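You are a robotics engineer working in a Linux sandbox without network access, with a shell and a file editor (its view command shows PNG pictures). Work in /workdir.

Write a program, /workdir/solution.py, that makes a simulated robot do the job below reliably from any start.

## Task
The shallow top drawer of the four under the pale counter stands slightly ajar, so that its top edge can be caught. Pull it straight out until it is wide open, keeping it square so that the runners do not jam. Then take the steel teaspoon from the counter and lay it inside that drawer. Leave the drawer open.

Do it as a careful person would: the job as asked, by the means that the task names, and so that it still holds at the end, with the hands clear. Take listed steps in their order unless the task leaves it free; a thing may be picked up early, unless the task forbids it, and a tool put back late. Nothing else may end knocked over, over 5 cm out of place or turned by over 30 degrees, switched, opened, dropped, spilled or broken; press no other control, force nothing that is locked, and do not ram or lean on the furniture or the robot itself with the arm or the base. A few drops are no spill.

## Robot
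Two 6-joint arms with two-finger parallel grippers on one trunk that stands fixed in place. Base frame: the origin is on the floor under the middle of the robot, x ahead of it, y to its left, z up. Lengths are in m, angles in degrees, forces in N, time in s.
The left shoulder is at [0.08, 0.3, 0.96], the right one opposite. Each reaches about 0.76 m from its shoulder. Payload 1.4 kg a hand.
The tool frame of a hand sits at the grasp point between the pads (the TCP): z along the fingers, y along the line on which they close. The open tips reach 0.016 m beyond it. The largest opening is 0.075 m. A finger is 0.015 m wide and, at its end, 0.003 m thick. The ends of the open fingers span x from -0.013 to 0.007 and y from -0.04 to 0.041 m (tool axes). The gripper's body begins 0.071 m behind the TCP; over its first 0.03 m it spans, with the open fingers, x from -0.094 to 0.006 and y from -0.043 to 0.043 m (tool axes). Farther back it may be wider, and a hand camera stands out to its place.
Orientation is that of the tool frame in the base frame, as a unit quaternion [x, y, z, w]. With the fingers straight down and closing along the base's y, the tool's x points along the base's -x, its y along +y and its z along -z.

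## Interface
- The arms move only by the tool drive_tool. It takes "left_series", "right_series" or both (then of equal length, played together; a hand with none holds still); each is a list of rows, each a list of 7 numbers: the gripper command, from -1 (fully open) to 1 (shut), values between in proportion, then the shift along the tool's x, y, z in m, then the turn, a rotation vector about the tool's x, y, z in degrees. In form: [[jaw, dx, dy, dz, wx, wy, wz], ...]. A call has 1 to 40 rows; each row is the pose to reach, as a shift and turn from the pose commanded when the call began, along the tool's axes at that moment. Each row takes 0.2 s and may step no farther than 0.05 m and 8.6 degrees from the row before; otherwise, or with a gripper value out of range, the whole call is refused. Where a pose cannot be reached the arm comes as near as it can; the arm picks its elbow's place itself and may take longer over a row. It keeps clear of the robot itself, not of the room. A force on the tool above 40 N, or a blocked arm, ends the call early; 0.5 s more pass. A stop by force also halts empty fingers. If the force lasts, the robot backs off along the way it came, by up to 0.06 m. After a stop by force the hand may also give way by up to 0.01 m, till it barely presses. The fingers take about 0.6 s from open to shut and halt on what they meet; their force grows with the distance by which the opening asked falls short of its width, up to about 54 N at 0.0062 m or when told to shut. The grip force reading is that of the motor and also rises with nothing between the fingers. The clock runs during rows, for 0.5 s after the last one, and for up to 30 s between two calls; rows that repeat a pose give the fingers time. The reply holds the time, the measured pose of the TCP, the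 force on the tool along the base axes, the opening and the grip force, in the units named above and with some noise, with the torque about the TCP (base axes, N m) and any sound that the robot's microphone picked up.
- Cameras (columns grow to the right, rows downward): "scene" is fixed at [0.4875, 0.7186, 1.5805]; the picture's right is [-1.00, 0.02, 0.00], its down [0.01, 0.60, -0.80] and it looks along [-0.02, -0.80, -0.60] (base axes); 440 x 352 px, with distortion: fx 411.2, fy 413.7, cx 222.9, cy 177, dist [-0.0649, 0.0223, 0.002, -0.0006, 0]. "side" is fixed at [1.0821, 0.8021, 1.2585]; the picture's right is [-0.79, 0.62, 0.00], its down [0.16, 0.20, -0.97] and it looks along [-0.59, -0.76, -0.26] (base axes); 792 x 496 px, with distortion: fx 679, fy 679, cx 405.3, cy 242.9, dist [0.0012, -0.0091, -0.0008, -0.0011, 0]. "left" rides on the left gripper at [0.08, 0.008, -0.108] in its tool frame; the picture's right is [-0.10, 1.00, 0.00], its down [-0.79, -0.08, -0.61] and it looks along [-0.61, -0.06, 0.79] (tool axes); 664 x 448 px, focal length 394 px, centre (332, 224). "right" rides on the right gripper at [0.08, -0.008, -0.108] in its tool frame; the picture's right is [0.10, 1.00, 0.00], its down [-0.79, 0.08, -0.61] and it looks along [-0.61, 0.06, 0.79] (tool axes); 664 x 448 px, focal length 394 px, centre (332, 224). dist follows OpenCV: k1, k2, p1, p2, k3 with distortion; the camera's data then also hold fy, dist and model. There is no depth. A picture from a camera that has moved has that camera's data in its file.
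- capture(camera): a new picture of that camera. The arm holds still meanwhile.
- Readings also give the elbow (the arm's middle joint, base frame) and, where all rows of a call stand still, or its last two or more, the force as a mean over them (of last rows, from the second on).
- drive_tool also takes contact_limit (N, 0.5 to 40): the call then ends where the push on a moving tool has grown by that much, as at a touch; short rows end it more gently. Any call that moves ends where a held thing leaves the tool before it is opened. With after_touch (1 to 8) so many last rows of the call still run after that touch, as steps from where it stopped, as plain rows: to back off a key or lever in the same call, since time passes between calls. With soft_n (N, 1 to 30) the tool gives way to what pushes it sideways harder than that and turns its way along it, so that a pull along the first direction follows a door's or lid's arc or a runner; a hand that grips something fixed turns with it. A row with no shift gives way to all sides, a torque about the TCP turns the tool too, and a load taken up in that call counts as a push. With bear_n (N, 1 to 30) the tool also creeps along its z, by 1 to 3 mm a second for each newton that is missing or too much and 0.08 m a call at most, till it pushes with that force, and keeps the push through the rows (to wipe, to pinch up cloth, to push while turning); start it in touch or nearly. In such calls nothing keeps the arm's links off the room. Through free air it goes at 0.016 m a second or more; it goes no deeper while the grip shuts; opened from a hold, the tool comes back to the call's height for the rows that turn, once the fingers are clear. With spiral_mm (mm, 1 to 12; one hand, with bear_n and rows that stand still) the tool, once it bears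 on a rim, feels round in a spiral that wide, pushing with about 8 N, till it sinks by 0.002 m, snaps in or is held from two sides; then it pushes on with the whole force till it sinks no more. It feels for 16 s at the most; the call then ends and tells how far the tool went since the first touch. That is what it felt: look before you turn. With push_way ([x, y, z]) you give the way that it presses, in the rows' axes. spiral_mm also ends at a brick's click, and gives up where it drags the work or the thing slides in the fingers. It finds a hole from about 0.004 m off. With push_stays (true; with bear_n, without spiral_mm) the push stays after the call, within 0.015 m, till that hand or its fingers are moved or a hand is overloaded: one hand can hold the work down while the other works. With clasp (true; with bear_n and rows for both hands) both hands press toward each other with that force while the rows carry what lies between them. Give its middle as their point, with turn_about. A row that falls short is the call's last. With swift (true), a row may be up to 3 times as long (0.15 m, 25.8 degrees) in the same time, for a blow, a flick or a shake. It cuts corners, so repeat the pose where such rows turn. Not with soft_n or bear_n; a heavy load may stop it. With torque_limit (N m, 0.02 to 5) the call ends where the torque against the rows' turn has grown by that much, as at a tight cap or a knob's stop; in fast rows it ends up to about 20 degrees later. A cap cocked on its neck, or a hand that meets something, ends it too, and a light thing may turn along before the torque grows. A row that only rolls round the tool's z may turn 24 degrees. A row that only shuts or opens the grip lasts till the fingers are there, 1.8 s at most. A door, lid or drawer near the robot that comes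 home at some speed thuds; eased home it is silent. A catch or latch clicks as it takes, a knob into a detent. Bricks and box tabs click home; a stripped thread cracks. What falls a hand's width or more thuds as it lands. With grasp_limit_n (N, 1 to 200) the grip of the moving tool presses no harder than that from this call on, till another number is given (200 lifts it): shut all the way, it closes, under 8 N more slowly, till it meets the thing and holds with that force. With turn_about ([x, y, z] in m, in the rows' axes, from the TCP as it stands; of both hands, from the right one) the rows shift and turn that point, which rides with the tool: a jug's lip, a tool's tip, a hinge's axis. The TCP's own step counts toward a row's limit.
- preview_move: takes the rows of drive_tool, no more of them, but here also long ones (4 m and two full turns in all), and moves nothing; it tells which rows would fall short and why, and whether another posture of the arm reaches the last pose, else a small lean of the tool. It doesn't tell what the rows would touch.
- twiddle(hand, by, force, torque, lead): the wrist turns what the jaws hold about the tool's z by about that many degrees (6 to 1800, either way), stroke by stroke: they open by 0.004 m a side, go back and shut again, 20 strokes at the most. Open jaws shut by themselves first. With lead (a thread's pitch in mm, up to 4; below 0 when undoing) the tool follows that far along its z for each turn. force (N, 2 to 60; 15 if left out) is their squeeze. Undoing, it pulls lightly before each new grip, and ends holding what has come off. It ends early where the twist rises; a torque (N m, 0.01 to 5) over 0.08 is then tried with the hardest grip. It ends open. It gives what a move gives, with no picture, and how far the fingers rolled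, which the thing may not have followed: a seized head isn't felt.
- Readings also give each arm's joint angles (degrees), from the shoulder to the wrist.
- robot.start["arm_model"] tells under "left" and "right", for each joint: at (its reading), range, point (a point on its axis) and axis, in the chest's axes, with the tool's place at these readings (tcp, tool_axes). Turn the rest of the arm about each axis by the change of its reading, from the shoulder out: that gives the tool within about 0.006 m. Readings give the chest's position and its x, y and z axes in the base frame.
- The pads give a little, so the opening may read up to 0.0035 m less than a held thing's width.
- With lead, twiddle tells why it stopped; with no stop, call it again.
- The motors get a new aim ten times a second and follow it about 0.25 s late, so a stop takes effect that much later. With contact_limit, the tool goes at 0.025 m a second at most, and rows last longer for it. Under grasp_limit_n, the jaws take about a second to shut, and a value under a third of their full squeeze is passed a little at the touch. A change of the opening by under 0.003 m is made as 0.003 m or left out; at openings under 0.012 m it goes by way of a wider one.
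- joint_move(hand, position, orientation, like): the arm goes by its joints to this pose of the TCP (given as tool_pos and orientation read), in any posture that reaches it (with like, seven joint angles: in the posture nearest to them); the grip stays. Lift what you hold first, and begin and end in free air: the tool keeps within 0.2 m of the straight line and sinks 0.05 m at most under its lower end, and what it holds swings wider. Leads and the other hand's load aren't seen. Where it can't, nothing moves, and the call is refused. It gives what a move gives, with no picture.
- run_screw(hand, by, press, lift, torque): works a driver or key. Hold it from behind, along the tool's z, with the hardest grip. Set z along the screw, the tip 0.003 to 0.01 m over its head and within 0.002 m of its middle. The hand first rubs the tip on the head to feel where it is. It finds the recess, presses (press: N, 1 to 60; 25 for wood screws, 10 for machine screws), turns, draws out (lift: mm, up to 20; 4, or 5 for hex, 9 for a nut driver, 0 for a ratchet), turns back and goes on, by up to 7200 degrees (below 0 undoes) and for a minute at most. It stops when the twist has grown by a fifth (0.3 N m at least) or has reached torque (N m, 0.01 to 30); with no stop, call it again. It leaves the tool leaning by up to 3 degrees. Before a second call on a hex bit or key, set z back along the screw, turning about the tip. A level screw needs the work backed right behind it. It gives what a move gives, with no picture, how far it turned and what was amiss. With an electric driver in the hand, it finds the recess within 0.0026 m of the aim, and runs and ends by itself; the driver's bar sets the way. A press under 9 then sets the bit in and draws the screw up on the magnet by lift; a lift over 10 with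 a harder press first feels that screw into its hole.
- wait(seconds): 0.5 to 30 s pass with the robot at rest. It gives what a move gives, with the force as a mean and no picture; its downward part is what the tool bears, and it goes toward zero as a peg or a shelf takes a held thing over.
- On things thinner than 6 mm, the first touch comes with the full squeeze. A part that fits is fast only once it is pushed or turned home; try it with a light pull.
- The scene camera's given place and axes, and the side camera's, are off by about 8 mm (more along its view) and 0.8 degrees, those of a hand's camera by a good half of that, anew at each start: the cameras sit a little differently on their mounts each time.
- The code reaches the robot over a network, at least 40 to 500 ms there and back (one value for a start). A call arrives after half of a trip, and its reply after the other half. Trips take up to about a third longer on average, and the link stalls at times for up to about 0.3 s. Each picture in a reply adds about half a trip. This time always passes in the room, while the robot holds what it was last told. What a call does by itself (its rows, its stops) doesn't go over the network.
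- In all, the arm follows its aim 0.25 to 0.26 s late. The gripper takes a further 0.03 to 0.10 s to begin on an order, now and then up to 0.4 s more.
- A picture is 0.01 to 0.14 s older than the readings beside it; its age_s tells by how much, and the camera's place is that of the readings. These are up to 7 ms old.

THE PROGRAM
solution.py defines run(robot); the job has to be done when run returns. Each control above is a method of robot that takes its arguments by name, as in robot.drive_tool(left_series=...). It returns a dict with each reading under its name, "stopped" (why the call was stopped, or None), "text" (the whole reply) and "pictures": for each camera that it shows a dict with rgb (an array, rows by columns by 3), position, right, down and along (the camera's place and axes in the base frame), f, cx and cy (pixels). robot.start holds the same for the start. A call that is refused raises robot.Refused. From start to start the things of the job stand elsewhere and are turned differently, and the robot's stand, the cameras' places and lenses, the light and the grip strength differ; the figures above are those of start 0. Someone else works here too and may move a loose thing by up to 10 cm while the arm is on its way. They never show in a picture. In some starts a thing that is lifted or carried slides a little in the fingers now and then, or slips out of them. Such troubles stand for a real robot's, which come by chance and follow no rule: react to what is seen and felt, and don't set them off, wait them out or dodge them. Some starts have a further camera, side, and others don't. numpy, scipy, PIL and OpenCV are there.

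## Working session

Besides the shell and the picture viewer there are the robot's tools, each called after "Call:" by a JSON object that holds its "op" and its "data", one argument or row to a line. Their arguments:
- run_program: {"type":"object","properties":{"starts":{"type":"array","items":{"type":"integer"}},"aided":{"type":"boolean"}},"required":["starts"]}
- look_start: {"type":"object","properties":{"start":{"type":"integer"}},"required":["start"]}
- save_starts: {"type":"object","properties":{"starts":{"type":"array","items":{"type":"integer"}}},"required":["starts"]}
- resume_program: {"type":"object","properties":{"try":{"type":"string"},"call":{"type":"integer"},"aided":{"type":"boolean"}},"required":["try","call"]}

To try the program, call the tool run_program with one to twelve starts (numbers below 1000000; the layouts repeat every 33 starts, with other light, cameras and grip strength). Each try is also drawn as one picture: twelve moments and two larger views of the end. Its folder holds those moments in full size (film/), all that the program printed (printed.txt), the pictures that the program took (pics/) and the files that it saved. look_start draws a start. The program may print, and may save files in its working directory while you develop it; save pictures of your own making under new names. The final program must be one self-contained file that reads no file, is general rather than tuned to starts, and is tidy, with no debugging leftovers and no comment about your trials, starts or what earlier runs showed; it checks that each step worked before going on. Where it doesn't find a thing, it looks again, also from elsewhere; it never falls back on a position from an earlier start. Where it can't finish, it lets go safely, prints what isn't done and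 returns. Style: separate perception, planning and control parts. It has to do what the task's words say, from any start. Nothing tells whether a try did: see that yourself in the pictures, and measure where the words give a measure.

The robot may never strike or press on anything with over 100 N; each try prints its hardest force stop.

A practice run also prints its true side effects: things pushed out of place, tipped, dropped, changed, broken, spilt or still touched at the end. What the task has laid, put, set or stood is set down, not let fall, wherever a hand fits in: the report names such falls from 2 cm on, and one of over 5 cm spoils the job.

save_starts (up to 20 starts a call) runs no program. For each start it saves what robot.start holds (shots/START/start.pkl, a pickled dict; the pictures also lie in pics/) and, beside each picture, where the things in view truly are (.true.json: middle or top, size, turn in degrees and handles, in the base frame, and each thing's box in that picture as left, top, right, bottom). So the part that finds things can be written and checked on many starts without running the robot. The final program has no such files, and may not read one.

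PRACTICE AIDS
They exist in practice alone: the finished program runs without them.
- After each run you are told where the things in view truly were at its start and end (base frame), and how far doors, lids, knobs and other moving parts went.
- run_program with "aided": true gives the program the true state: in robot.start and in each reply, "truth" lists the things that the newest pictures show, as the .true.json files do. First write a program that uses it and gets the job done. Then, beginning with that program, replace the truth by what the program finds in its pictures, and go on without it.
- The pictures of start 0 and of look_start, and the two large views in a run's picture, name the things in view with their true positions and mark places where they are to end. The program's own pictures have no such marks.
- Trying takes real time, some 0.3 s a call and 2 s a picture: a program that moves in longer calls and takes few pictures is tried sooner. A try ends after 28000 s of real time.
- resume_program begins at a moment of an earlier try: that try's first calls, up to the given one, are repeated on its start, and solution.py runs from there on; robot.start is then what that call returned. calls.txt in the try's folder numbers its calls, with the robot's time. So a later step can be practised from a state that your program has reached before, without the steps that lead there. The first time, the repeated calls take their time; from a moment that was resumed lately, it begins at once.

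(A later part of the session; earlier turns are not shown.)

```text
                                                                                                                                                                                                                                                                                                                                                                                                                                                                                                                                                                                                                                                                                                                                                                                                                                                                                                                                                                                                                                                                                                                                                                                                                                                                                                                                                                                                                                                                                                                                                                                                                                                      
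pull_drawer 7 None 0.4607 goal 0.4630
find_spoon 11 (-0.109,0.421,0.91,-159) mugs [-0.16 0.11 -0.2 0.26]
approach 13 True r [-0.0982 0.43 0.91 -154 27.5 0] -0.000
pinch 13 True 0.0045
DROP at [-0.0324 0.222 0.982]
find_spoon 21 (0.023,0.216,0.77,0) mugs [-0.18 0.1 -0.21 0.26]
approach 23 True l [0.0269 0.218 0.77 -208 50 0] 0.015
! pinch 173.0 stopped in row 3 (left hand): the force on the tool passed its limit at 41 N (the readings {'stopped in row 3 (left hand)': 'the force on the tool passed its limit at 41 N (the readings are from after 
pinch 23 False 0.0496
find_spoon 25 (0.017,0.218,0.77,0) mugs [-0.18 0.1 -0.21 0.26]
approach 27 True l [0.0278 0.219 0.77 -203 50 0] 0.015
pinch 27 True 0.0048
carry 27 True [0.14 0.015 0.77 -211 45 0]
find_spoon 29 (0.136,0.020,0.77,-26) mugs [-0.18 0.1 -0.21 0.26]
measure_drawer 30 None 0.4587 +-0.0015
MB 210 t 247.3 looks 31 todo ['draw the hands clear']

start 143: the program ran to its end; ended at 193 s after 92 calls; force stops 0; side effects: none; picture: runs/014_start143/film.png
truly, at the start (base frame, m): top tea counter drawer middle [0.886, -0.196, 0.787], slid to 0.05 (shut 0.0, open 0.475); teaspoon middle [0.542, -0.354, 0.917], turned -3.0 degrees; kitchen timer middle [0.361, -0.601, 0.927], turned -135.0 degrees; dial middle [0.361, -0.601, 0.958], turned to 0.0 degrees (shut 0.0, open 355.0); mug middle [0.699, -0.404, 0.957], turned -115.0 degrees; electric cooking pot heat dial middle [0.596, -0.61, 0.962], turned to 210.0 degrees (shut 210.0, open 0.0); mug middle [0.769, -0.263, 0.957], turned -155.0 degrees; left tea counter cupboard door middle [0.42, -0.454, 0.515], turned to 0.0 degrees (shut 0.0, open 94.0)
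truly, at the end (base frame, m): top tea counter drawer middle [0.594, 0.097, 0.787], slid to 0.4642 (shut 0.0, open 0.475); teaspoon middle [0.564, -0.054, 0.775], turned -19.0 degrees; top tea counter drawer inside top [0.64, 0.05, 0.768], turned -135.0 degrees; dial middle [0.361, -0.601, 0.958], turned to 0.0 degrees (shut 0.0, open 355.0); kitchen timer middle [0.361, -0.601, 0.927], turned -135.0 degrees; electric cooking pot heat dial middle [0.596, -0.61, 0.962], turned to 210.0 degrees (shut 210.0, open 0.0); mug middle [0.699, -0.404, 0.957], turned -115.0 degrees
truly, parts that move: top tea counter drawer slides from 0 (shut) to 475 (open) mm: 50 at the start, 50 to 464.2 on the way, 464.2 at the end; dial turns from 0 (shut) to 355 (open) degrees: 0 at the start, 0 to 0 on the way, 0 at the end; electric cooking pot heat dial turns from 210 (shut) to 0 (open) degrees: 210 at the start, 210 to 210 on the way, 210 at the end; left tea counter cupboard door turns from 0 (shut) to 94 (open) degrees: 0 at the start, 0 to 0 on the way, 0 at the end; second tea counter drawer slides from 0 (shut) to 475 (open) mm: 0 at the start, 0 to 0 on the way, 0 at the end; kettle switch turns from 0 (shut) to 14 (open) degrees: 0 at the start, 0 to 0 on the way, 0 at the end; third tea counter drawer slides from 0 (shut) to 475 (open) mm: 0 at the start, 0 to 0 on the way, 0 at the end
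                                                                                                                                                                                                                                                                                                                                                                                                                                                                                                                                                                                                                                                                                                                                                                                                                                                                                                                                                                                                                                                                                                                                                                                                                                                                                                                                                                                                                                                                                                                                                                                                                                                                                                                                                                                                                                                                                                                                                                                                                  
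pull_drawer 7 None 0.4698 goal 0.4630
find_spoon 14 (-0.064,0.355,0.91,-137) mugs [-0.17 0.11 -0.21 0.26]
approach 16 True r [-0.062 0.36 0.91 -137 27.5 0] -0.000
pinch 16 True 0.005
DROP at [-0.0587 0.274 0.973]
find_spoon 18 (-0.053,0.277,0.91,-143) mugs [-0.17 0.11 -0.21 0.26]
approach 20 True r [-0.0551 0.28 0.91 -139 27.5 0] -0.000
pinch 20 True 0.005
carry 20 True [0.14 0.135 0.77 -154 25 0]
find_spoon 22 (0.139,0.129,0.77,-150) mugs [-0.17 0.11 -0.21 0.26]
measure_drawer 23 None 0.4647 +-0.0017
MB 203 t 193.3 looks 24 todo ['draw the hands clear']

start 145: the program ran to its end; ended at 184 s after 84 calls; force stops 0; side effects: none; picture: runs/014_start145/film.png
truly, at the start (base frame, m): top tea counter drawer middle [0.816, -0.196, 0.787], slid to 0.05 (shut 0.0, open 0.475); teaspoon middle [0.523, -0.287, 0.917], turned -138.0 degrees; kitchen timer middle [0.29, -0.601, 0.927], turned -135.0 degrees; dial middle [0.29, -0.601, 0.958], turned to 0.0 degrees (shut 0.0, open 355.0); mug middle [0.656, -0.376, 0.957], turned -115.0 degrees; electric cooking pot heat dial middle [0.525, -0.61, 0.962], turned to 210.0 degrees (shut 210.0, open 0.0); left tea counter cupboard door middle [0.349, -0.454, 0.515], turned to 0.0 degrees (shut 0.0, open 94.0); mug middle [0.727, -0.235, 0.957], turned -155.0 degrees
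truly, at the end (base frame, m): top tea counter drawer middle [0.526, 0.093, 0.787], slid to 0.4595 (shut 0.0, open 0.475); teaspoon middle [0.583, -0.023, 0.775], turned -136.0 degrees; top tea counter drawer inside top [0.573, 0.046, 0.768], turned -135.0 degrees; dial middle [0.29, -0.601, 0.958], turned to 0.0 degrees (shut 0.0, open 355.0); kitchen timer middle [0.29, -0.601, 0.927], turned -135.0 degrees; electric cooking pot heat dial middle [0.525, -0.61, 0.962], turned to 210.0 degrees (shut 210.0, open 0.0); mug middle [0.656, -0.376, 0.957], turned -115.0 degrees; electric cooking pot lid middle [0.617, -0.702, 1.125], turned -135.0 degrees; electric cooking pot middle [0.617, -0.702, 1.005], turned -135.0 degrees
truly, parts that move: top tea counter drawer slides from 0 (shut) to 475 (open) mm: 50 at the start, 50 to 459.5 on the way, 459.5 at the end; dial turns from 0 (shut) to 355 (open) degrees: 0 at the start, 0 to 0 on the way, 0 at the end; electric cooking pot heat dial turns from 210 (shut) to 0 (open) degrees: 210 at the start, 210 to 210 on the way, 210 at the end; left tea counter cupboard door turns from 0 (shut) to 94 (open) degrees: 0 at the start, 0 to 0 on the way, 0 at the end; second tea counter drawer slides from 0 (shut) to 475 (open) mm: 0 at the start, 0 to 0 on the way, 0 at the end; kettle switch turns from 0 (shut) to 14 (open) degrees: 0 at the start, 0 to 0 on the way, 0 at the end; third tea counter drawer slides from 0 (shut) to 475 (open) mm: 0 at the start, 0 to 0 on the way, 0 at the end
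                                                                                                                                                                                                                                                                                                                                                                                                                                                                                                                                                                                                                                                                                                                                                                                                                                                                                                                                                                                                                                                                                                                                                                                                                                                                                                                                                                                                                                                                                                                                                                                                                                                                                                                                                                                                                                                                                                                                                                                                                       
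pull_drawer 7 None 0.4619 goal 0.4630
find_spoon 11 (-0.050,0.274,0.91,86) mugs [-0.17 0.07 -0.21 0.22]
approach 13 True r [-0.0506 0.273 0.91 -104 27.5 0] 0.000
pinch 13 True 0.0034
DROP at [-0.0641 0.173 0.972]
find_spoon 15 (-0.083,0.158,0.91,89) mugs [-0.17 0.07 -0.2 0.22]
approach 17 True r [-0.0849 0.153 0.91 -97.9 37.5 0] 0.000
pinch 17 True 0.005
carry 17 True [0.1 0.045 0.77 -91.7 35 0]
find_spoon 19 (0.100,0.042,0.77,86) mugs [-0.17 0.07 -0.2 0.22]
measure_drawer 20 None 0.4633 +-0.0020
MB 201 t 184.3 looks 21 todo ['draw the hands clear']

start 148: the program ran to its end; ended at 211 s after 104 calls; force stops 0; side effects: none; picture: runs/014_start148/film.png
truly, at the start (base frame, m): top tea counter drawer middle [0.816, -0.196, 0.787], slid to 0.05 (shut 0.0, open 0.475); teaspoon middle [0.614, -0.203, 0.917], turned -69.0 degrees; kitchen timer middle [0.29, -0.601, 0.927], turned -135.0 degrees; dial middle [0.29, -0.601, 0.958], turned to 0.0 degrees (shut 0.0, open 355.0); electric cooking pot heat dial middle [0.525, -0.61, 0.962], turned to 210.0 degrees (shut 210.0, open 0.0); left tea counter cupboard door middle [0.349, -0.454, 0.515], turned to 0.0 degrees (shut 0.0, open 94.0)
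truly, at the end (base frame, m): top tea counter drawer middle [0.527, 0.092, 0.787], slid to 0.4581 (shut 0.0, open 0.475); teaspoon middle [0.543, 0.003, 0.775], turned 139.0 degrees; top tea counter drawer inside top [0.574, 0.045, 0.768], turned -135.0 degrees; dial middle [0.29, -0.601, 0.958], turned to 0.0 degrees (shut 0.0, open 355.0); kitchen timer middle [0.29, -0.601, 0.927], turned -135.0 degrees; electric cooking pot heat dial middle [0.525, -0.61, 0.962], turned to 210.0 degrees (shut 210.0, open 0.0); electric cooking pot lid middle [0.617, -0.702, 1.125], turned -135.0 degrees; electric cooking pot middle [0.617, -0.702, 1.005], turned -135.0 degrees
truly, parts that move: top tea counter drawer slides from 0 (shut) to 475 (open) mm: 50 at the start, 50 to 458.2 on the way, 458.1 at the end; dial turns from 0 (shut) to 355 (open) degrees: 0 at the start, 0 to 0 on the way, 0 at the end; electric cooking pot heat dial turns from 210 (shut) to 0 (open) degrees: 210 at the start, 210 to 210 on the way, 210 at the end; left tea counter cupboard door turns from 0 (shut) to 94 (open) degrees: 0 at the start, 0 to 0 on the way, 0 at the end; second tea counter drawer slides from 0 (shut) to 475 (open) mm: 0 at the start, 0 to 0 on the way, 0 at the end; kettle switch turns from 0 (shut) to 14 (open) degrees: 0 at the start, 0 to 0 on the way, 0 at the end; third tea counter drawer slides from 0 (shut) to 475 (open) mm: 0 at the start, 0 to 0 on the way, 0 at the end
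                                                                                                                                                                                                                                                                                                                                                                                                                                                                                                                                                                                                                                                                                                                                                                                                                                                                                                                                                                                                                                                                                                                                                                                                                                                                                                                                                                                                                                                                                                                                                                                                                                                                                                                                                                                                                                                                                                    
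pull_drawer 7 None 0.4607 goal 0.4630
find_spoon 9 (-0.057,0.161,0.91,156) mugs [-0.19 0.03]
approach 10 False r [-0.0569 0.161 0.91 -176 37.5 0] -0.000
find_spoon 12 (-0.114,0.170,0.91,155) mugs [-0.16 -0.11 -0.19 0.02]
approach 14 True r [-0.115 0.157 0.91 -176 42.5 0] -0.000
pinch 14 True 0.002
DROP at [-0.00258 0.161 0.943]
find_spoon 22 (0.088,0.187,0.77,6) mugs [-0.16 -0.12 -0.19 0.02]
approach 24 True l [0.0777 0.179 0.77 -195 30 0] 0.000
pinch 24 True 0.0016
carry 24 True [0.14 0.045 0.77 -195 30 0]
find_spoon 26 (0.141,0.051,0.77,3) mugs [-0.16 -0.12 -0.19 0.02]
measure_drawer 27 None 0.4624 +-0.0020
MB 208 t 210.7 looks 28 todo ['draw the hands clear']

start 152: the program ran to its end; ended at 188 s after 94 calls; force stops 0; side effects: none; picture: runs/014_start152/film.png
truly, at the start (base frame, m): top tea counter drawer middle [0.851, -0.161, 0.787], slid to 0.05 (shut 0.0, open 0.475); teaspoon middle [0.416, -0.409, 0.917], turned 31.0 degrees; kitchen timer middle [0.325, -0.566, 0.927], turned -135.0 degrees; dial middle [0.325, -0.566, 0.958], turned to 0.0 degrees (shut 0.0, open 355.0); mug middle [0.587, -0.445, 0.957], turned -115.0 degrees; mug middle [0.658, -0.304, 0.957], turned -155.0 degrees; electric cooking pot heat dial middle [0.561, -0.575, 0.962], turned to 210.0 degrees (shut 210.0, open 0.0); left tea counter cupboard door middle [0.385, -0.418, 0.515], turned to 0.0 degrees (shut 0.0, open 94.0)
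truly, at the end (base frame, m): top tea counter drawer middle [0.562, 0.128, 0.787], slid to 0.4588 (shut 0.0, open 0.475); teaspoon middle [0.569, 0.033, 0.776], turned 152.0 degrees; top tea counter drawer inside top [0.609, 0.081, 0.768], turned -135.0 degrees; dial middle [0.325, -0.566, 0.958], turned to 0.0 degrees (shut 0.0, open 355.0); kitchen timer middle [0.325, -0.566, 0.927], turned -135.0 degrees; mug middle [0.587, -0.445, 0.957], turned -115.0 degrees; electric cooking pot heat dial middle [0.561, -0.575, 0.962], turned to 210.0 degrees (shut 210.0, open 0.0); mug middle [0.658, -0.304, 0.957], turned -155.0 degrees; electric cooking pot lid middle [0.653, -0.667, 1.125], turned -135.0 degrees; electric cooking pot middle [0.653, -0.667, 1.005], turned -135.0 degrees
truly, parts that move: top tea counter drawer slides from 0 (shut) to 475 (open) mm: 50 at the start, 50 to 458.9 on the way, 458.8 at the end; dial turns from 0 (shut) to 355 (open) degrees: 0 at the start, 0 to 0 on the way, 0 at the end; electric cooking pot heat dial turns from 210 (shut) to 0 (open) degrees: 210 at the start, 210 to 210 on the way, 210 at the end; left tea counter cupboard door turns from 0 (shut) to 94 (open) degrees: 0 at the start, 0 to 0 on the way, 0 at the end; second tea counter drawer slides from 0 (shut) to 475 (open) mm: 0 at the start, 0 to 0 on the way, 0 at the end; kettle switch turns from 0 (shut) to 14 (open) degrees: 0 at the start, 0 to 0 on the way, 0 at the end; third tea counter drawer slides from 0 (shut) to 475 (open) mm: 0 at the start, 0 to 0 on the way, 0 at the end
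                                                                                                                                                                                                                                                                                                                                                                                                                                                                                                                                                                                                                                                                                                                                                                                                                                                                                                                                                                                                                                                                                                                                                                                                                                                                                                                                                                                                                                                                                                                                                                                                                                                                                                                                                                                                                                                                                                                                                                                                                      
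pull_drawer 7 None 0.4659 goal 0.4630
find_spoon 11 (-0.069,0.478,0.91,-112) mugs [-0.17 0.22 -0.21 0.37]
approach 13 True r [-0.0663 0.478 0.91 -122 27.5 0] -0.000
pinch 13 True 0.0016
DROP at [-0.0357 0.18 0.969]
find_spoon 19 (0.092,0.150,0.77,18) mugs [-0.17 0.22 -0.21 0.37]
approach 21 True l [0.0849 0.149 0.77 -162 32.5 0] 0.000
pinch 21 True 0.0055
carry 21 True [0.14 0.06 0.77 -163 30 0]
find_spoon 23 (0.144,0.059,0.77,16) mugs [-0.17 0.22 -0.21 0.37]
measure_drawer 24 None 0.4614 +-0.0016
MB 207 t 188.0 looks 25 todo ['draw the hands clear']

start 156: the program ran to its end; ended at 324 s after 129 calls; force stops 0; side effects: teaspoon was dropped, not set down; teaspoon was let fall 14 cm into its place; picture: runs/014_start156/film.png
truly, at the start (base frame, m): top tea counter drawer middle [0.922, -0.09, 0.787], slid to 0.05 (shut 0.0, open 0.475); teaspoon middle [0.51, -0.315, 0.917], turned -134.0 degrees; kitchen timer middle [0.396, -0.495, 0.927], turned -135.0 degrees; dial middle [0.396, -0.495, 0.958], turned to 0.0 degrees (shut 0.0, open 355.0); electric cooking pot heat dial middle [0.631, -0.504, 0.962], turned to 210.0 degrees (shut 210.0, open 0.0); left tea counter cupboard door middle [0.455, -0.348, 0.515], turned to 0.0 degrees (shut 0.0, open 94.0); mug middle [0.719, -0.314, 0.957], turned -115.0 degrees
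truly, at the end (base frame, m): top tea counter drawer middle [0.633, 0.198, 0.787], slid to 0.4582 (shut 0.0, open 0.475); teaspoon middle [0.556, -0.024, 0.775], turned -43.0 degrees; top tea counter drawer inside top [0.68, 0.151, 0.768], turned -135.0 degrees; dial middle [0.396, -0.495, 0.958], turned to 0.0 degrees (shut 0.0, open 355.0); kitchen timer middle [0.396, -0.495, 0.927], turned -135.0 degrees; electric cooking pot heat dial middle [0.631, -0.504, 0.962], turned to 210.0 degrees (shut 210.0, open 0.0); induction plate heat dial middle [0.19, -0.77, 0.947], turned to 210.0 degrees (shut 210.0, open 0.0); electric cooking pot lid middle [0.723, -0.596, 1.125], turned -135.0 degrees; induction plate middle [0.371, -0.838, 0.942], turned -135.0 degrees; mug middle [0.719, -0.314, 0.957], turned -115.0 degrees; electric cooking pot middle [0.723, -0.596, 1.005], turned -135.0 degrees
truly, parts that move: top tea counter drawer slides from 0 (shut) to 475 (open) mm: 50 at the start, 49.5 to 458.2 on the way, 458.2 at the end; dial turns from 0 (shut) to 355 (open) degrees: 0 at the start, 0 to 0 on the way, 0 at the end; electric cooking pot heat dial turns from 210 (shut) to 0 (open) degrees: 210 at the start, 210 to 210 on the way, 210 at the end; left tea counter cupboard door turns from 0 (shut) to 94 (open) degrees: 0 at the start, 0 to 0 on the way, 0 at the end; induction plate heat dial turns from 210 (shut) to 0 (open) degrees: 210 at the start, 210 to 210 on the way, 210 at the end; second tea counter drawer slides from 0 (shut) to 475 (open) mm: 0 at the start, 0 to 0 on the way, 0 at the end; kettle switch turns from 0 (shut) to 14 (open) degrees: 0 at the start, 0 to 0 on the way, 0 at the end; third tea counter drawer slides from 0 (shut) to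 475 (open) mm: 0 at the start, 0 to 0 on the way, 0 at the end
                                                                                                                                                                                                                                                                                                                                                                                                                                                                                                                                                                                                                                                                                                                                                                                                                                                                                                                                                                                                                                                                                                                                                                                                                                                                                                                                                                                                                                                                                                                                                                                                                                                                                                                                                                                                                                                                                                                                                                                                                                                                                                                                                                                                                                                  
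pull_drawer 7 None 0.4651 goal 0.4630
find_spoon 11 (-0.061,0.450,0.91,91) mugs [-0.16 0.13 -0.21 0.28]
approach 13 True r [-0.061 0.449 0.91 -97.1 27.5 0] 0.000
pinch 13 True 0.0049
DROP at [-0.0251 0.233 0.97]
!  107.7  {'heard': 'thud'}
STUCK the teaspoon was not found
MB 203 t 323.4 looks 46 todo ['lay the teaspoon in the drawer']
```

```bash
cd /workdir && ls && cat mk.sh && wc -l src/*.py && ls runs
```

```text
R.pkl
__pycache__
ba.py
cam.py
dbg.py
e1.py
e2.py
e3.py
e4.py
e5.py
err12.pkl
err31.pkl
err5.pkl
explib.py
fing.pkl
hook_drop.py
kin.py
lib.py
mk.sh
mont.py
o12.txt
o31.txt
o5.txt
old_geom.py
pics
runs
shots
showlog.py
solution.py
src
src_bak1
src_bak2
src_bak3
start0
summ.py
t1.py
t10.py
t11.py
t12.py
t13.py
t14.py
t15.py
t16.py
t17.py
t18.py
t19.py
t2.py
t20.py
t21.py
t22.py
t23.py
t24.py
t25.py
t26.py
t27.py
t28.py
t29.py
t3.py
t30.py
t31.py
t32.py
t33.py
t34.py
t35.py
t36.py
t37.py
t38.py
t39.py
t4.py
t40.py
t41.py
t42.py
t43.py
t44.py
t45.py
t5.py
t6.py
t7.py
t8.py
t9.py
v
#!/bin/bash
if [ "$1" = final ]; then cat src/[a-w]_*.py > solution.py; else cat src/[a-w]_*.py src/y_dev.py > solution.py; fi; python -m py_compile solution.py
  154 src/a_geom.py
  171 src/b_edges.py
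   71 src/c_hand.py
   78 src/d_cabinet.py
  176 src/e_site.py
  201 src/f_things.py
  232 src/p_plan.py
   93 src/r_arm.py
  264 src/s_job.py
   74 src/y_dev.py
 1514 total
003_start0
004_start0
005_start12
005_start31
005_start5
006_start7
007_start0
007_start21
007_start24
007_start30
008_start39
008_start45
008_start47
008_start49
008_start56
008_start64
009_start2
009_start39
009_start45
009_start49
010_start100
010_start102
010_start103
010_start107
010_start108
010_start109
010_start110
010_start112
010_start114
010_start116
010_start117
010_start118
011_start102
011_start108
011_start109
011_start110
011_start112
011_start116
011_start117
011_start119
011_start120
011_start121
011_start122
011_start123
012_start12
012_start23
013_start124
013_start125
013_start126
013_start127
013_start128
013_start129
013_start130
013_start131
013_start132
013_start136
013_start140
013_start143
014_start126
014_start127
014_start128
014_start130
014_start140
014_start143
014_start145
014_start148
014_start152
014_start156
```

```bash
cd /workdir && cat src/s_job.py
```

```text
class Job:
    """The steps of the job, each with its check."""

    PARKED = lookout(-25.0)

    def __init__(self, robot):
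        readings = dict(robot.start)
        chest = Pose(readings["chest position"], Rotation.from_matrix(np.transpose(readings["chest axes"])).as_matrix())
        self.site = Site({hand: Kinematics(readings["arm_model"][hand], chest) for hand in HANDS})
        self.planner, self.mugs = Planner(self.site), Mugs()
        self.arms = {hand: Arm(robot, readings, self.site, hand) for hand in HANDS}
        self.to_do = ["open the top drawer wide", "lay the teaspoon in the drawer"]
        self.working_arm = self.grasp = None

    def do(self):
        self.find_cabinet()
        self.calibrate_arms()
        self.open_drawer()
        self.to_do.pop(0)
        self.put_spoon_away()
        self.to_do = ["leave the drawer wide open"]
        self.measure_drawer()
        self.open_drawer()
        self.to_do = ["draw the hands clear"]
        if not self.park():
            raise Stuck("the way is blocked")

    def let_go(self):
        """Puts a held spoon back, opens the fingers and draws the hand clear."""
        arm = self.working_arm
        if arm is not None:
            if self.grasp is not None and arm.holds:
                self.put_back(arm)
            arm.grip(Planner.BAR_OPENING)
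            self.park()

    # Moving about

    def travel(self, arm, goal):
        """Takes an arm to the given joint angles, once the other is out of its way."""
        if self.working_arm is not arm:
            self.park()
        self.working_arm = arm
        path = self.planner.route(arm.hand, arm.joints, goal)
        return path is not None and arm.follow(path)

    def park(self):
        arm = self.working_arm
        for _ in range(3):
            if arm is None or self.travel(arm, self.PARKED):
                self.working_arm = None
                return True
            arm.move(arm.pose.backed_off(0.03).shifted(0.04 * UP))
        return False

    def look(self, arm):
        """A new picture, and the camera's pose as the cabinet in it confirms."""
        view = arm.look()
        self.site.observe(view)
        return view.picture, self.site.camera(view)

    # The drawer

    def find_cabinet(self):
        """Raises both hands and turns each in turn until its camera shows the drawers."""
        for arm in self.arms.values():
            lift = arm.kinematics.inverse(arm.read_pose.line_to(arm.read_pose.shifted(0.08 * UP)))[0]
            arm.follow(np.r_[lift, polyline([lift[-1], lookout(0.0), self.PARKED])])
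        for arm in self.arms.values():
            for yaw in (30.0, 5.0, 55.0, 18.0, -25.0, -55.0):
                arm.follow(polyline([arm.joints, lookout(yaw)]))
                view = arm.look()
                seen = search_cabinet(view, arm.kinematics.forward(view.joints))
                if seen is not None:
                    self.site.begin(seen)
                    self.working_arm = arm
                    return
            arm.follow(polyline([arm.joints, self.PARKED]))
        raise Stuck("the drawers were not found")

    def calibrate_arms(self):
        """Shows each arm the handles, which tells how its readings err."""
        for arm in self.arms.values():
            for target, distance in (([0.0, 0.0, 0.72], 0.55), ([0.05, 0.0, 0.8], 0.35)):
                goal = self.planner.viewpoint(arm.hand, np.array(target), distance, 180.0)
                if goal is not None and self.travel(arm, goal):
                    self.look(arm)

    def drawer_is_open(self):
        return self.planner.wide_open() - 0.025 < self.site.opening < self.planner.room_for_drawer() - 0.003

    def open_drawer(self):
        for _ in range(4):
            if self.drawer_is_open():
                return
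            plan = self.planner.pull()
            if plan is None:
                raise Stuck("the drawer's handle is out of reach")
            self.pull_drawer(self.arms[plan[0]], plan[1].R)
        if not self.drawer_is_open():
            raise Stuck("the drawer does not come out far enough")

    def pull_drawer(self, arm, R):
        def on_bar():
            return Pose([self.site.opening, 0.0, Cabinet.BAR_HEIGHTS[0]], R).backed_off(-0.003)

        arm.grip(Planner.BAR_OPENING)
        if not self.travel(arm, self.site.joints(arm.hand, on_bar().backed_off(0.09))[0]):
            return
        self.look(arm)
        arm.settle(on_bar().backed_off(0.04))
        self.look(arm)
        if arm.settle(on_bar(), 0.005, pace=0.01):
            arm.grip(0.0)
            start = arm.pose.p[0]
            if 0.005 < arm.opening < 0.02:
                self.slide(arm, start + self.planner.wide_open() - self.site.opening)
            self.site.drawer_moved(arm.pose.p[0] - start, 0.02)
        clear = arm.pose.backed_off(0.05)
        arm.grip(0.06)
        arm.move(clear, pace=0.015)
        self.look(arm)

    @staticmethod
    def slide(arm, end):
        """Moves the gripped handle along the runners to x = end, the last of the way slowly."""
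        for short, pace in ((0.025, 0.012), (0.0, 0.005), (0.0, 0.005)):
            way = end - arm.pose.p[0]
            if abs(way) > short + 0.004 and not arm.move(arm.pose.shifted([way - np.sign(way) * short, 0, 0]), pace, soft_n=6):
                arm.settle(arm.pose.shifted([-0.012 * np.sign(way), 0, 0]), 0.004, pace=0.005)
                return

    def measure_drawer(self):
        """Looks at the drawer's front to tell anew how far out it is."""
        self.site.drawer_moved(0.0, 0.015)
        front = np.array([self.site.opening + Cabinet.FRONT_BACK, 0.0, Cabinet.WALL_TOP])
        for hand, goal in self.planner.viewpoints(front):
            if self.travel(self.arms[hand], goal):
                self.look(self.arms[hand])
                if self.site.covariance[3, 3] < 0.005 ** 2:
                    return

    # The spoon

    def put_spoon_away(self):
        spoon, misses, unmoved = self.find_spoon(None), 0, False
        for _ in range(8):
            self.grasp = self.planner.pick(spoon)
            placed = None if self.grasp is None else self.planner.place(self.grasp)
            if placed is None:
                raise Stuck("the teaspoon lies out of reach" if self.grasp is None else "no place in the drawer is in reach")
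            arm = self.arms[self.grasp.hand]
            if not self.approach(arm, spoon, unmoved):
                before, spoon = spoon, self.find_spoon(spoon.p)
                unmoved = alike(before, spoon)
                continue
            held = self.pinch(arm, 0.002 + 0.002 * min(misses, 2))
            laid = held and self.carry(arm, placed)
            misses, unmoved = misses + (not held), False
            spoon = self.find_spoon(self.withdraw(arm))
            if laid and spoon.p[2] < Cabinet.WALL_TOP:
                return
        raise Stuck("the teaspoon could not be picked up and laid down")

    def sight_spoon(self, spot, side):
        """Looks at a spot from one of its sides. Returns the pose of what may be the spoon there, and its log-odds."""
        options = self.planner.viewpoints(spot)
        if options:
            hand, goal = options[side % len(options)]
            if self.travel(self.arms[hand], goal):
                picture, camera = self.look(self.arms[hand])
                self.mugs.add(picture, camera)
                self.planner.columns = self.mugs.columns()
                return search_spoon(picture, camera, self.site.opening)
        return None, -np.inf

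    def find_spoon(self, first):
        """Goes over the counter and the drawer until pictures from different sides agree on the spoon."""
        clues = Clues()
        for side, leniency in ((0, 0.5), (2, 2.0), (3, 3.0)):
            for spot in self.planner.search_spots(first):
                for further in range(4):
                    clues.add(*self.sight_spoon(spot, side + further))
                    spoon, spot = clues.verdict(leniency), clues.lead(further + 1)
                    if spoon is not None:
                        return spoon
                    if spot is None:
                        break
        raise Stuck("the teaspoon was not found")

    def approach(self, arm, spoon, unmoved):
        """Brings the open fingers just over the spoon and corrects the grasp by what the camera shows on the way.
        Returns False where the spoon is no longer seen there, unless it was lately found unmoved."""
        arm.grip(Planner.SPOON_OPENING)
        if not self.travel(arm, self.site.joints(arm.hand, pinching(raised(self.grasp.stance, *Planner.HOVER)))[0]):
            return False
        for last in (False, True):
            picture, camera = self.look(arm)
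            seen = track_spoon(picture, camera, spoon)
            other, odds = search_spoon(picture, camera, self.site.opening)
            if seen is not None and (odds < 2.0 or alike(other, spoon)):
                self.grasp.stance[:3] = seen.to_world(spoon.to_local(self.grasp.stance[:3]))
                spoon = seen
            elif not unmoved:
                return False
            if not last and not arm.settle(pinching(raised(self.grasp.stance, *Planner.ABOVE))):
                return False
        return True

    def pinch(self, arm, depth):
        """Lowers the fingertips onto the surface, shuts them and lifts. Returns whether they hold the spoon."""
        if arm.settle(pinching(raised(self.grasp.stance, -depth)), pace=0.008):
            arm.grip(0.0)
        if arm.holds:
            arm.settle(pinching(raised(self.grasp.stance, *Planner.ABOVE)), 0.008, pace=0.008)
        return arm.holds

    def carry(self, arm, placed):
        """Takes the spoon into the drawer. Returns whether it was set down there."""
        arrived = arm.follow(self.planner.carry(self.grasp, placed), pace=0.02)
        if arm.holds and not arrived:
            self.put_back(arm)
        return arrived and arm.holds and self.set_down(arm, placed)

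    def put_back(self, arm):
        self.travel(arm, self.site.joints(arm.hand, pinching(raised(self.grasp.stance, *Planner.ABOVE)))[0])
        self.set_down(arm, self.grasp.stance)

    @staticmethod
    def set_down(arm, stance):
        """Lowers the spoon onto the surface and lets go. Returns whether it was held all the way down."""
        down = pinching(raised(stance, -0.002))
        arm.settle(pinching(raised(stance, 0.02)), 0.005)
        if not arm.settle(down, pace=0.006) and arm.holds:
            arm.move(down.shifted(0.006 * UP), pace=0.004)
        laid = arm.holds and arm.pose.p[2] < down.p[2] + 0.015
        arm.grip(Planner.RELEASE_OPENING)
        return laid

    @staticmethod
    def withdraw(arm):
        """Opens the fingers and raises them. Returns the point of the counter or the drawer that lay under them."""
        x, y, z = arm.pose.to_world(Gripper.PINCH_POINT)
        surface = Cabinet.TOP if x < Cabinet.EDGE and z > Cabinet.SLAB_BOTTOM else Cabinet.FLOOR
        if arm.opening < Planner.RELEASE_OPENING - 0.005:
            arm.grip(Planner.RELEASE_OPENING)
        if z < surface + 0.04:
            arm.move(arm.pose.shifted((surface + 0.06 - z) * UP))
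        arm.grip(Gripper.WIDEST)
        return np.array([x, y, surface])


def run(robot):
    job = Job(robot)
    try:
        job.do()
    except Exception as reason:
        print(f"Not done: {', '.join(job.to_do)} ({reason}).")
        with contextlib.suppress(robot.Refused):
            job.let_go()
    else:
        print("Done: the top drawer is wide open and the teaspoon lies in it.")
```

```bash
cd /workdir && cat src/p_plan.py src/r_arm.py
```

```text
# ======================================================================
# Planning: poses and paths, all in the cabinet's frame
# ======================================================================

def lookout(yaw):
    """Joint angles that hold the hand high and near the shoulder, with its camera looking ahead and down.
    The yaw counts toward the other arm."""
    return np.array([yaw, -3.0, 86.0, 72.0, 90.0, 0.0])


def polyline(corners, count=12):
    return np.concatenate([np.linspace(a, b, count) for a, b in zip(corners, corners[1:])])


def shortfall(value, wanted):
    """0 where the value is as large as wanted, 1 where it is zero."""
    return np.maximum(1.0 - value / wanted, 0.0) ** 2


def minimise(cost, mean, spread, rounds=10, tries=120):
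    """Cross-entropy search; cost takes a stack of candidates."""
    rng, best = np.random.default_rng(0), mean[None]
    for _ in range(rounds):
        candidates = np.r_[best, mean + spread * rng.standard_normal((tries,) + mean.shape)]
        best = candidates[np.argsort(cost(candidates))[:tries // 10]]
        mean, spread = best.mean(0), 0.3 * spread + 0.7 * best.std(0)
    return best[0]


def pinching(stance):
    """The tool's pose for a stance (x, y, z, toward, tilt, bank): turned as by tool_axes, it pinches
    at that point of a level surface, with its fingertips just on it."""
    R = tool_axes(stance[..., 3], stance[..., 4], stance[..., 5])
    lowest = (R[..., 2, :] @ Gripper.fingertips(0.01)[:, :3].T).min(-1)
    return Pose(stance[..., :3] - (R @ Gripper.PINCH_POINT) * [1, 1, 0] - np.multiply.outer(lowest, UP), R)


def raised(stance, up, back=0.0):
    shift = up * UP - back * heading(stance[..., 3])
    return stance + np.concatenate([shift, np.zeros_like(shift)], -1)


class Grasp:
    """How a hand pinches the spoon: its stance, and how far ahead of the fingertips the spoon's middle comes to lie."""

    def __init__(self, hand, stance, ahead):
        self.hand, self.stance, self.ahead = hand, stance, ahead

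    def spoon_points(self, stances):
        """Points along the held spoon at a stance or a stack of them."""
        along = self.ahead + np.linspace(-0.55, 0.55, 5) * Spoon.LENGTH
        return stances[..., None, :3] + along[:, None] * heading(stances[..., 3, None])


class Planner:
    PLATFORM_FRONT = 0.16
    BAR_OPENING, SPOON_OPENING, RELEASE_OPENING = 0.046, 0.05, 0.03
    HOVER, ABOVE = (0.06, 0.05), (0.035, 0.012)

    def __init__(self, site):
        self.site, self.columns = site, []

    def distance(self, points):
        """Signed distance from points to the nearest part of the cabinet or of a mug."""
        x, z = self.site.opening, Cabinet.BAR_HEIGHTS[0]
        bar = [[x + Cabinet.FACE, -Cabinet.BAR_HALF, z - 0.006], [x + 0.006, Cabinet.BAR_HALF, z + 0.006]]
        gaps = [np.maximum(low - points, points - high) for low, high in np.r_[Cabinet.boxes(x), [bar]]]
        for *centre, radius in self.columns:
            aside = np.linalg.norm(points[..., :2] - centre, axis=-1) - radius
            gaps.append(np.stack([aside, points[..., 2] - Cabinet.TOP - Mugs.HEIGHT], -1))
        return np.min([np.linalg.norm(gap.clip(0), axis=-1) + gap.max(-1).clip(max=0) for gap in gaps], 0)

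    def clearance(self, tools, spheres):
        return np.concatenate([(self.distance(batch.to_world(spheres[:, :3])) - spheres[:, 3]).min(-1)
                               for batch in tools.batches()])

    def slack(self, hand, *tools):
        return np.min([self.site.joints(hand, tool)[1] for tool in tools], 0)

    def route(self, hand, start, goal):
        """A path of joint angles that keeps clear of the room, by way of higher postures where needed."""
        spheres = np.r_[Gripper.spheres(Gripper.WIDEST), Gripper.fingertips(Gripper.WIDEST)]
        best = (np.inf, None)
        for first, last in zip(*grid([0.0, 0.2, 0.5, 1.0], [0.0, 0.2, 0.5, 1.0])):
            path = polyline([start, start + first * (lookout(start[0]) - start),
                             goal + last * (lookout(goal[0]) - goal), goal])
            room = self.clearance(self.site.tool(hand, path), spheres)
            wanted = min(room[0], room[-1], 0.04)
            cost = 200 * (wanted - room.min()) + first + last
            if room.min() > min(wanted, 0.01) - 0.004 and cost < best[0]:
                best = (cost, path)
        return best[1]

    def room_for_drawer(self):
        """The opening at which a corner of the drawer's front would meet the robot's own platform."""
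        cabinet = self.site.cabinet(self.site.x)
        corners = cabinet.to_world([[Cabinet.FACE, side * Cabinet.FRONT_HALF, 0.0] for side in (-1, 1)])
        return (corners[:, 0].min() - self.PLATFORM_FRONT) / max(-cabinet.R[0, 0], 1e-3)

    def wide_open(self):
        return min(Cabinet.TRAVEL - 0.012, self.room_for_drawer() - 0.014)

    def pull(self):
        """The hand and its grasp on the middle of the bar with which one straight pull opens the drawer."""
        roll, swing, pitch = grid([-90.0, 90.0], np.arange(-35.0, 36.0, 5.0), np.arange(10.0, 46.0, 2.5))
        R = turn([0, -1, 0], pitch) @ turn(UP, swing) @ tool_axes(180.0, 90.0, roll=roll)
        grasps = Pose([self.site.opening, 0.0, Cabinet.BAR_HEIGHTS[0]], R).backed_off(-0.003)
        stroke = [grasps.shifted([x, 0, 0]) for x in np.linspace(0, self.wide_open() - self.site.opening, 10)]
        options = []
        for hand in HANDS:
            slack = self.slack(hand, grasps.backed_off(0.09), *stroke, stroke[-1].backed_off(0.05))
            cost = 10 * shortfall(slack, 20.0) + (swing / 30) ** 2 + ((pitch - 20) / 20) ** 2
            options.append((np.where(slack > -3, cost, np.inf).min(), hand, grasps[cost.argmin()]))
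        cost, hand, grasp = min(options, key=lambda option: option[0])
        return (hand, grasp) if cost < np.inf else None

    def unseen(self, tools, target):
        """For each pose of a hand, the share of the drawer's floor round a target that its camera cannot see."""
        if target[2] != Cabinet.FLOOR:
            return np.zeros(len(tools.p))
        limit = np.array([self.site.opening + Cabinet.INNER_FRONT, Cabinet.INNER_HALF]) - 0.015
        ring = (target + 0.11 * heading(np.arange(0.0, 360.0, 45.0))).clip([-0.03, -limit[1], 0.0], [*limit, 1.0])
        eyes = tools.to_world([Gripper.LENS])[:, 0]
        return np.mean([Cabinet.hides(np.broadcast_to(point, eyes.shape), eyes, self.site.opening) for point in ring], 0)

    def viewpoint(self, hand, target, distance, facing):
        """Joint angles that show a point from about this far, in the free picture above the fingers."""
        aside, tilt, away = grid(np.arange(-60.0, 61.0, 5.0), np.arange(10.0, 46.0, 2.5), np.arange(0.8, 1.5, 0.1))
        toward = azimuth(target - self.site.shoulder(hand)) + aside
        R = tool_axes(toward, tilt)
        sight = unit([-0.38, 0.0, 0.92])
        tools = Pose(target, R) @ Pose(Gripper.LENS + np.outer(away * distance, sight)).inverse()
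        q, slack = self.site.joints(hand, tools)
        room = self.clearance(tools, np.r_[Gripper.spheres(Gripper.WIDEST), Gripper.fingertips(Gripper.WIDEST)])
        high_enough = (tools.p[:, 2] > Cabinet.TOP + Mugs.HEIGHT + 0.04) | (tools.p[:, 0] > 0.08)
        cost = ((wrap(toward - facing) / 30) ** 2 + (tilt / 25) ** 2 + ((away - 1) / 0.3) ** 2
                + shortfall(slack, 8.0) + 8 * self.unseen(tools, target))
        cost[(slack < 0) | (room < 0.04) | ~high_enough] = np.inf
        return q[cost.argmin()] if cost.min() < np.inf else None

    def viewpoints(self, target):
        """Hands and joint angles that show a point from different sides: open views first, then by the nearer hand."""
        near, far = sorted(HANDS, key=lambda hand: np.linalg.norm(target - self.site.shoulder(hand)))
        options = []
        for hand, distance, aside in ((near, 0.37, 0), (near, 0.33, -25), (far, 0.37, 0), (near, 0.33, 25), (far, 0.3, 15)):
            q = self.viewpoint(hand, target, distance, azimuth(target - self.site.shoulder(hand)) + aside)
            if q is not None:
                options.append((self.unseen(self.site.tool(hand, q[None]), target)[0] > 0.2, hand, q))
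        return [(hand, q) for _, hand, q in sorted(options, key=lambda option: option[0])]

    @staticmethod
    def search_spots(first):
        """Points that cover the counter and the drawer's floor, beginning at the given one or amid the counter."""
        counter = np.stack(grid([-0.1], np.arange(-0.15, 0.66, 0.2), [Cabinet.TOP]), 1)
        spots = np.r_[counter, np.stack(grid([0.07, 0.24], [-0.12, 0.12], [Cabinet.FLOOR]), 1)]
        if first is None:
            first, spots = counter[len(counter) // 2], np.delete(spots, len(counter) // 2, 0)
        return [first, *spots[np.argsort(np.linalg.norm((spots - first) * [1, 1, 2], axis=1))]]

    def pick(self, spoon):
        """The best grasp on the spoon, or None. The closing fingers turn it straight if it lies askew between them."""
        along, aside, tilt, bank = grid([-0.055, -0.03, -0.015, 0.0, 0.015, Spoon.BOWL[0]], np.arange(-70.0, 71.0, 5.0),
                                        np.arange(10.0, 61.0, 2.5), [-15.0, 0.0, 15.0])
        points = spoon.to_world(np.outer(along, [1, 0, 0]))
        options = []
        for hand in HANDS:
            toward = azimuth(points - self.site.shoulder(hand)) + aside
            askew = np.abs(wrap(2 * (toward - azimuth(spoon.R[:, 0])))) / 2
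            stances = np.c_[points, toward, tilt, bank]
            slack = self.slack(hand, *(pinching(raised(stances, *by)) for by in ((0, 0), self.ABOVE, self.HOVER)))
            possible = (slack > 0) & (askew <= 60)
            room = np.zeros(len(stances))
            room[possible] = np.min([self.clearance(pinching(raised(stances[possible], *by)), Gripper.spheres(self.SPOON_OPENING))
                                     for by in ((0, 0), self.ABOVE, self.HOVER)], 0)
            cost = ((askew / 25) ** 2 + (aside / 50) ** 2 + ((tilt - 28) / 15) ** 2 + (along / 0.025) ** 2
                    + 8 * (along > 0.03) + (bank / 6) ** 2 + 4 * shortfall(slack, 12.0) + 15 * shortfall(room, 0.018))
            cost[room <= 0.0] = np.inf
            best = cost.argmin()
            ahead = -along[best] * np.sign(spoon.R[:, 0] @ heading(toward[best]))
            options.append((cost[best], Grasp(hand, stances[best], ahead)))
        cost, grasp = min(options, key=lambda option: option[0])
        return grasp if cost < np.inf else None

    def place(self, grasp):
        """The stance that lays the spoon on the drawer's floor, away from its walls, or None."""
        hand, picked, front = grasp.hand, grasp.stance, self.site.opening + Cabinet.INNER_FRONT
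        x, y, aside, tilt, bank = grid(np.arange(0.1, front, 0.04), np.arange(-0.15, 0.16, 0.015),
                                       np.arange(-60.0, 61.0, 15.0), np.arange(15.0, 46.0, 5.0), [-15.0, 0.0, 15.0])
        points = np.c_[x, y, np.full(len(x), Cabinet.FLOOR)]
        toward = picked[3] + wrap(azimuth(points - self.site.shoulder(hand)) + aside - picked[3])
        stances = np.c_[points, toward, tilt, bank]
        out, across, _ = np.moveaxis(grasp.spoon_points(stances), -1, 0)
        margin = np.min([out, front - out, Cabinet.INNER_HALF - np.abs(across)], 0).min(-1) - 0.012
        slack = self.slack(hand, pinching(stances), pinching(raised(stances, 0.06)))
        possible = (slack > 0) & (margin > 0)
        room = np.zeros(len(x))
        room[possible] = self.clearance(pinching(stances[possible]), Gripper.spheres(self.RELEASE_OPENING))
        cost = (4 * shortfall(slack, 10.0) + 20 * shortfall(room, 0.025) + 3 * shortfall(margin, 0.05)
                + ((tilt - picked[4]) / 12) ** 2 + ((toward - picked[3]) / 70) ** 2 + (bank / 20) ** 2 + (x / 0.4) ** 2)
        cost[room <= 0.0] = np.inf
        return stances[cost.argmin()] if cost.min() < np.inf else None

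    def carry(self, grasp, placed):
        """A low path of joint angles from above the grasp to above the stance in the drawer, which keeps
        the spoon over the counter or the drawer where the arm's reach allows."""
        hand, start, end = grasp.hand, raised(grasp.stance, *self.ABOVE), raised(placed, 0.04)
        spoon = pinching(grasp.stance).to_local(grasp.spoon_points(grasp.stance))
        spheres = np.r_[Gripper.spheres(0.0), np.c_[spoon, np.full(len(spoon), 0.005)]]

        def stances(vias):
            return polyline([np.broadcast_to(start, vias[:, 0].shape), *vias.swapaxes(0, 1), end], 7)

        def cost(vias):
            path = stances(vias)
            tools = pinching(path.reshape(-1, 6))
            slack = self.slack(hand, tools).reshape(path.shape[:2])
            room = self.clearance(tools, spheres).reshape(path.shape[:2])
            steps = np.diff(path, axis=0)
            lengths = np.linalg.norm(steps[..., :3], axis=-1)
            x, y, z = np.moveaxis(grasp.spoon_points(path[1:]), -1, 0)
            overhang = np.minimum(x.mean(-1) + 0.055, np.abs(y).max(-1) - Cabinet.INNER_HALF + 0.035).clip(0)
            height = (z.mean(-1) - Cabinet.TOP).clip(0)
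            return (((3 + 60 * height + 500 * overhang) * lengths).sum(0)
                    + np.abs(steps[..., 3:] / [60, 20, 20]).sum((0, 2))
                    + 4 * shortfall(slack, 6.0).max(0) + 20 * shortfall(room, 0.028).max(0))

        vias = np.linspace(start, end, 5)[1:-1]
        vias[:2, 2] = start[2]
        vias = minimise(cost, vias, np.array([0.05, 0.05, 0.03, 12.0, 6.0, 4.0]), rounds=14)
        return self.site.joints(hand, pinching(stances(vias[None])[:, 0]))[0]


# ======================================================================
# Control
# ======================================================================

class Stuck(Exception):
    """A step of the job cannot be done."""


class Arm:
    """Moves one arm along paths of joint angles and takes its pictures."""

    ROW_TURN, MOST_ROWS = 6.0, 40

    def __init__(self, robot, readings, site, hand):
        self.robot, self.readings, self.site, self.hand = robot, readings, site, hand
        self.kinematics, self.jaw = site.kinematics[hand], -1.0
        picture = Picture(robot.start["pictures"][hand])
        self.camera = HandCamera(picture, self.read_pose)
        self.camera.calibrate(picture, self.opening)
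        self.camera_settled = False

    @property
    def opening(self):
        return self.readings[self.hand + "_opening"]

    @property
    def holds(self):
        return self.jaw == 1.0 and self.opening > 0.0008

    @property
    def read_pose(self):
        return Pose(self.readings[self.hand + "_tool_pos"],
                    Rotation.from_quat(self.readings[self.hand + "_orientation"]).as_matrix())

    @property
    def joints(self):
        return self.kinematics.inverse(self.read_pose)[0]

    @property
    def pose(self):
        return self.site.tool(self.hand, self.joints)

    def look(self):
        picture = Picture(self.robot.capture(camera=self.hand)["pictures"][self.hand])
        if not self.camera_settled:
            self.camera.calibrate(picture, self.opening)
            self.camera_settled = self.camera.share > 0
        self.camera.mask(picture, self.opening)
        q = self.kinematics.inverse(picture.camera @ self.camera.nominal.inverse())[0]
        return View(self.hand, picture, q, self.camera.mount)

    def send(self, shifts, turns, **options):
        """One call of rows. Returns whether it ran to its end."""
        rows = np.c_[np.full(len(shifts), self.jaw), shifts, turns].tolist()
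        reply = self.robot.drive_tool(**{self.hand + "_series": rows}, **options)
        self.readings.update(reply)
        return not reply["stopped"]

    def follow(self, path, pace=0.03, **options):
        """Drives from where the arm stands through a dense path of joint angles, `pace` metres to a row.
        Returns whether nothing stopped it."""
        path = np.r_[[self.joints], path]
        poses = self.kinematics.forward(path)
        steps = poses[:-1].way_to(poses[1:])
        rows = np.maximum(np.linalg.norm(steps[:, :3], axis=1) / pace,
                          np.degrees(np.linalg.norm(steps[:, 3:], axis=1)) / self.ROW_TURN)
        rows = np.r_[0.0, np.cumsum(rows + 1e-6)]
        at = np.linspace(0, rows[-1], int(np.ceil(rows[-1])) + 1)
        poses = self.kinematics.forward(np.stack([np.interp(at, rows, angles) for angles in path.T], 1))
        for first in range(0, len(at) - 1, self.MOST_ROWS):
            moves = poses[first].inverse() @ poses[first + 1:first + 1 + self.MOST_ROWS]
            if not self.send(moves.p, Rotation.from_matrix(moves.R).as_rotvec(degrees=True), **options):
                return False
        return True

    def move(self, goal, pace=0.02, **options):
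        """Drives straight to a true pose."""
        return self.follow(self.site.joints(self.hand, self.pose.line_to(goal))[0], pace, **options)

    def settle(self, goal, within=0.003, pace=0.02):
        """Drives straight to a true pose and makes up for what the soft joints fall short by."""
        for _ in range(3):
            if not self.move(goal, pace):
                return False
            if np.linalg.norm(self.pose.p - goal.p) < within:
                break
        return True

    def grip(self, opening, **options):
        self.jaw = float(np.clip(1 - 2 * opening / Gripper.WIDEST, -1, 1))
        self.send(np.zeros((1, 3)), np.zeros((1, 3)), **options)
```

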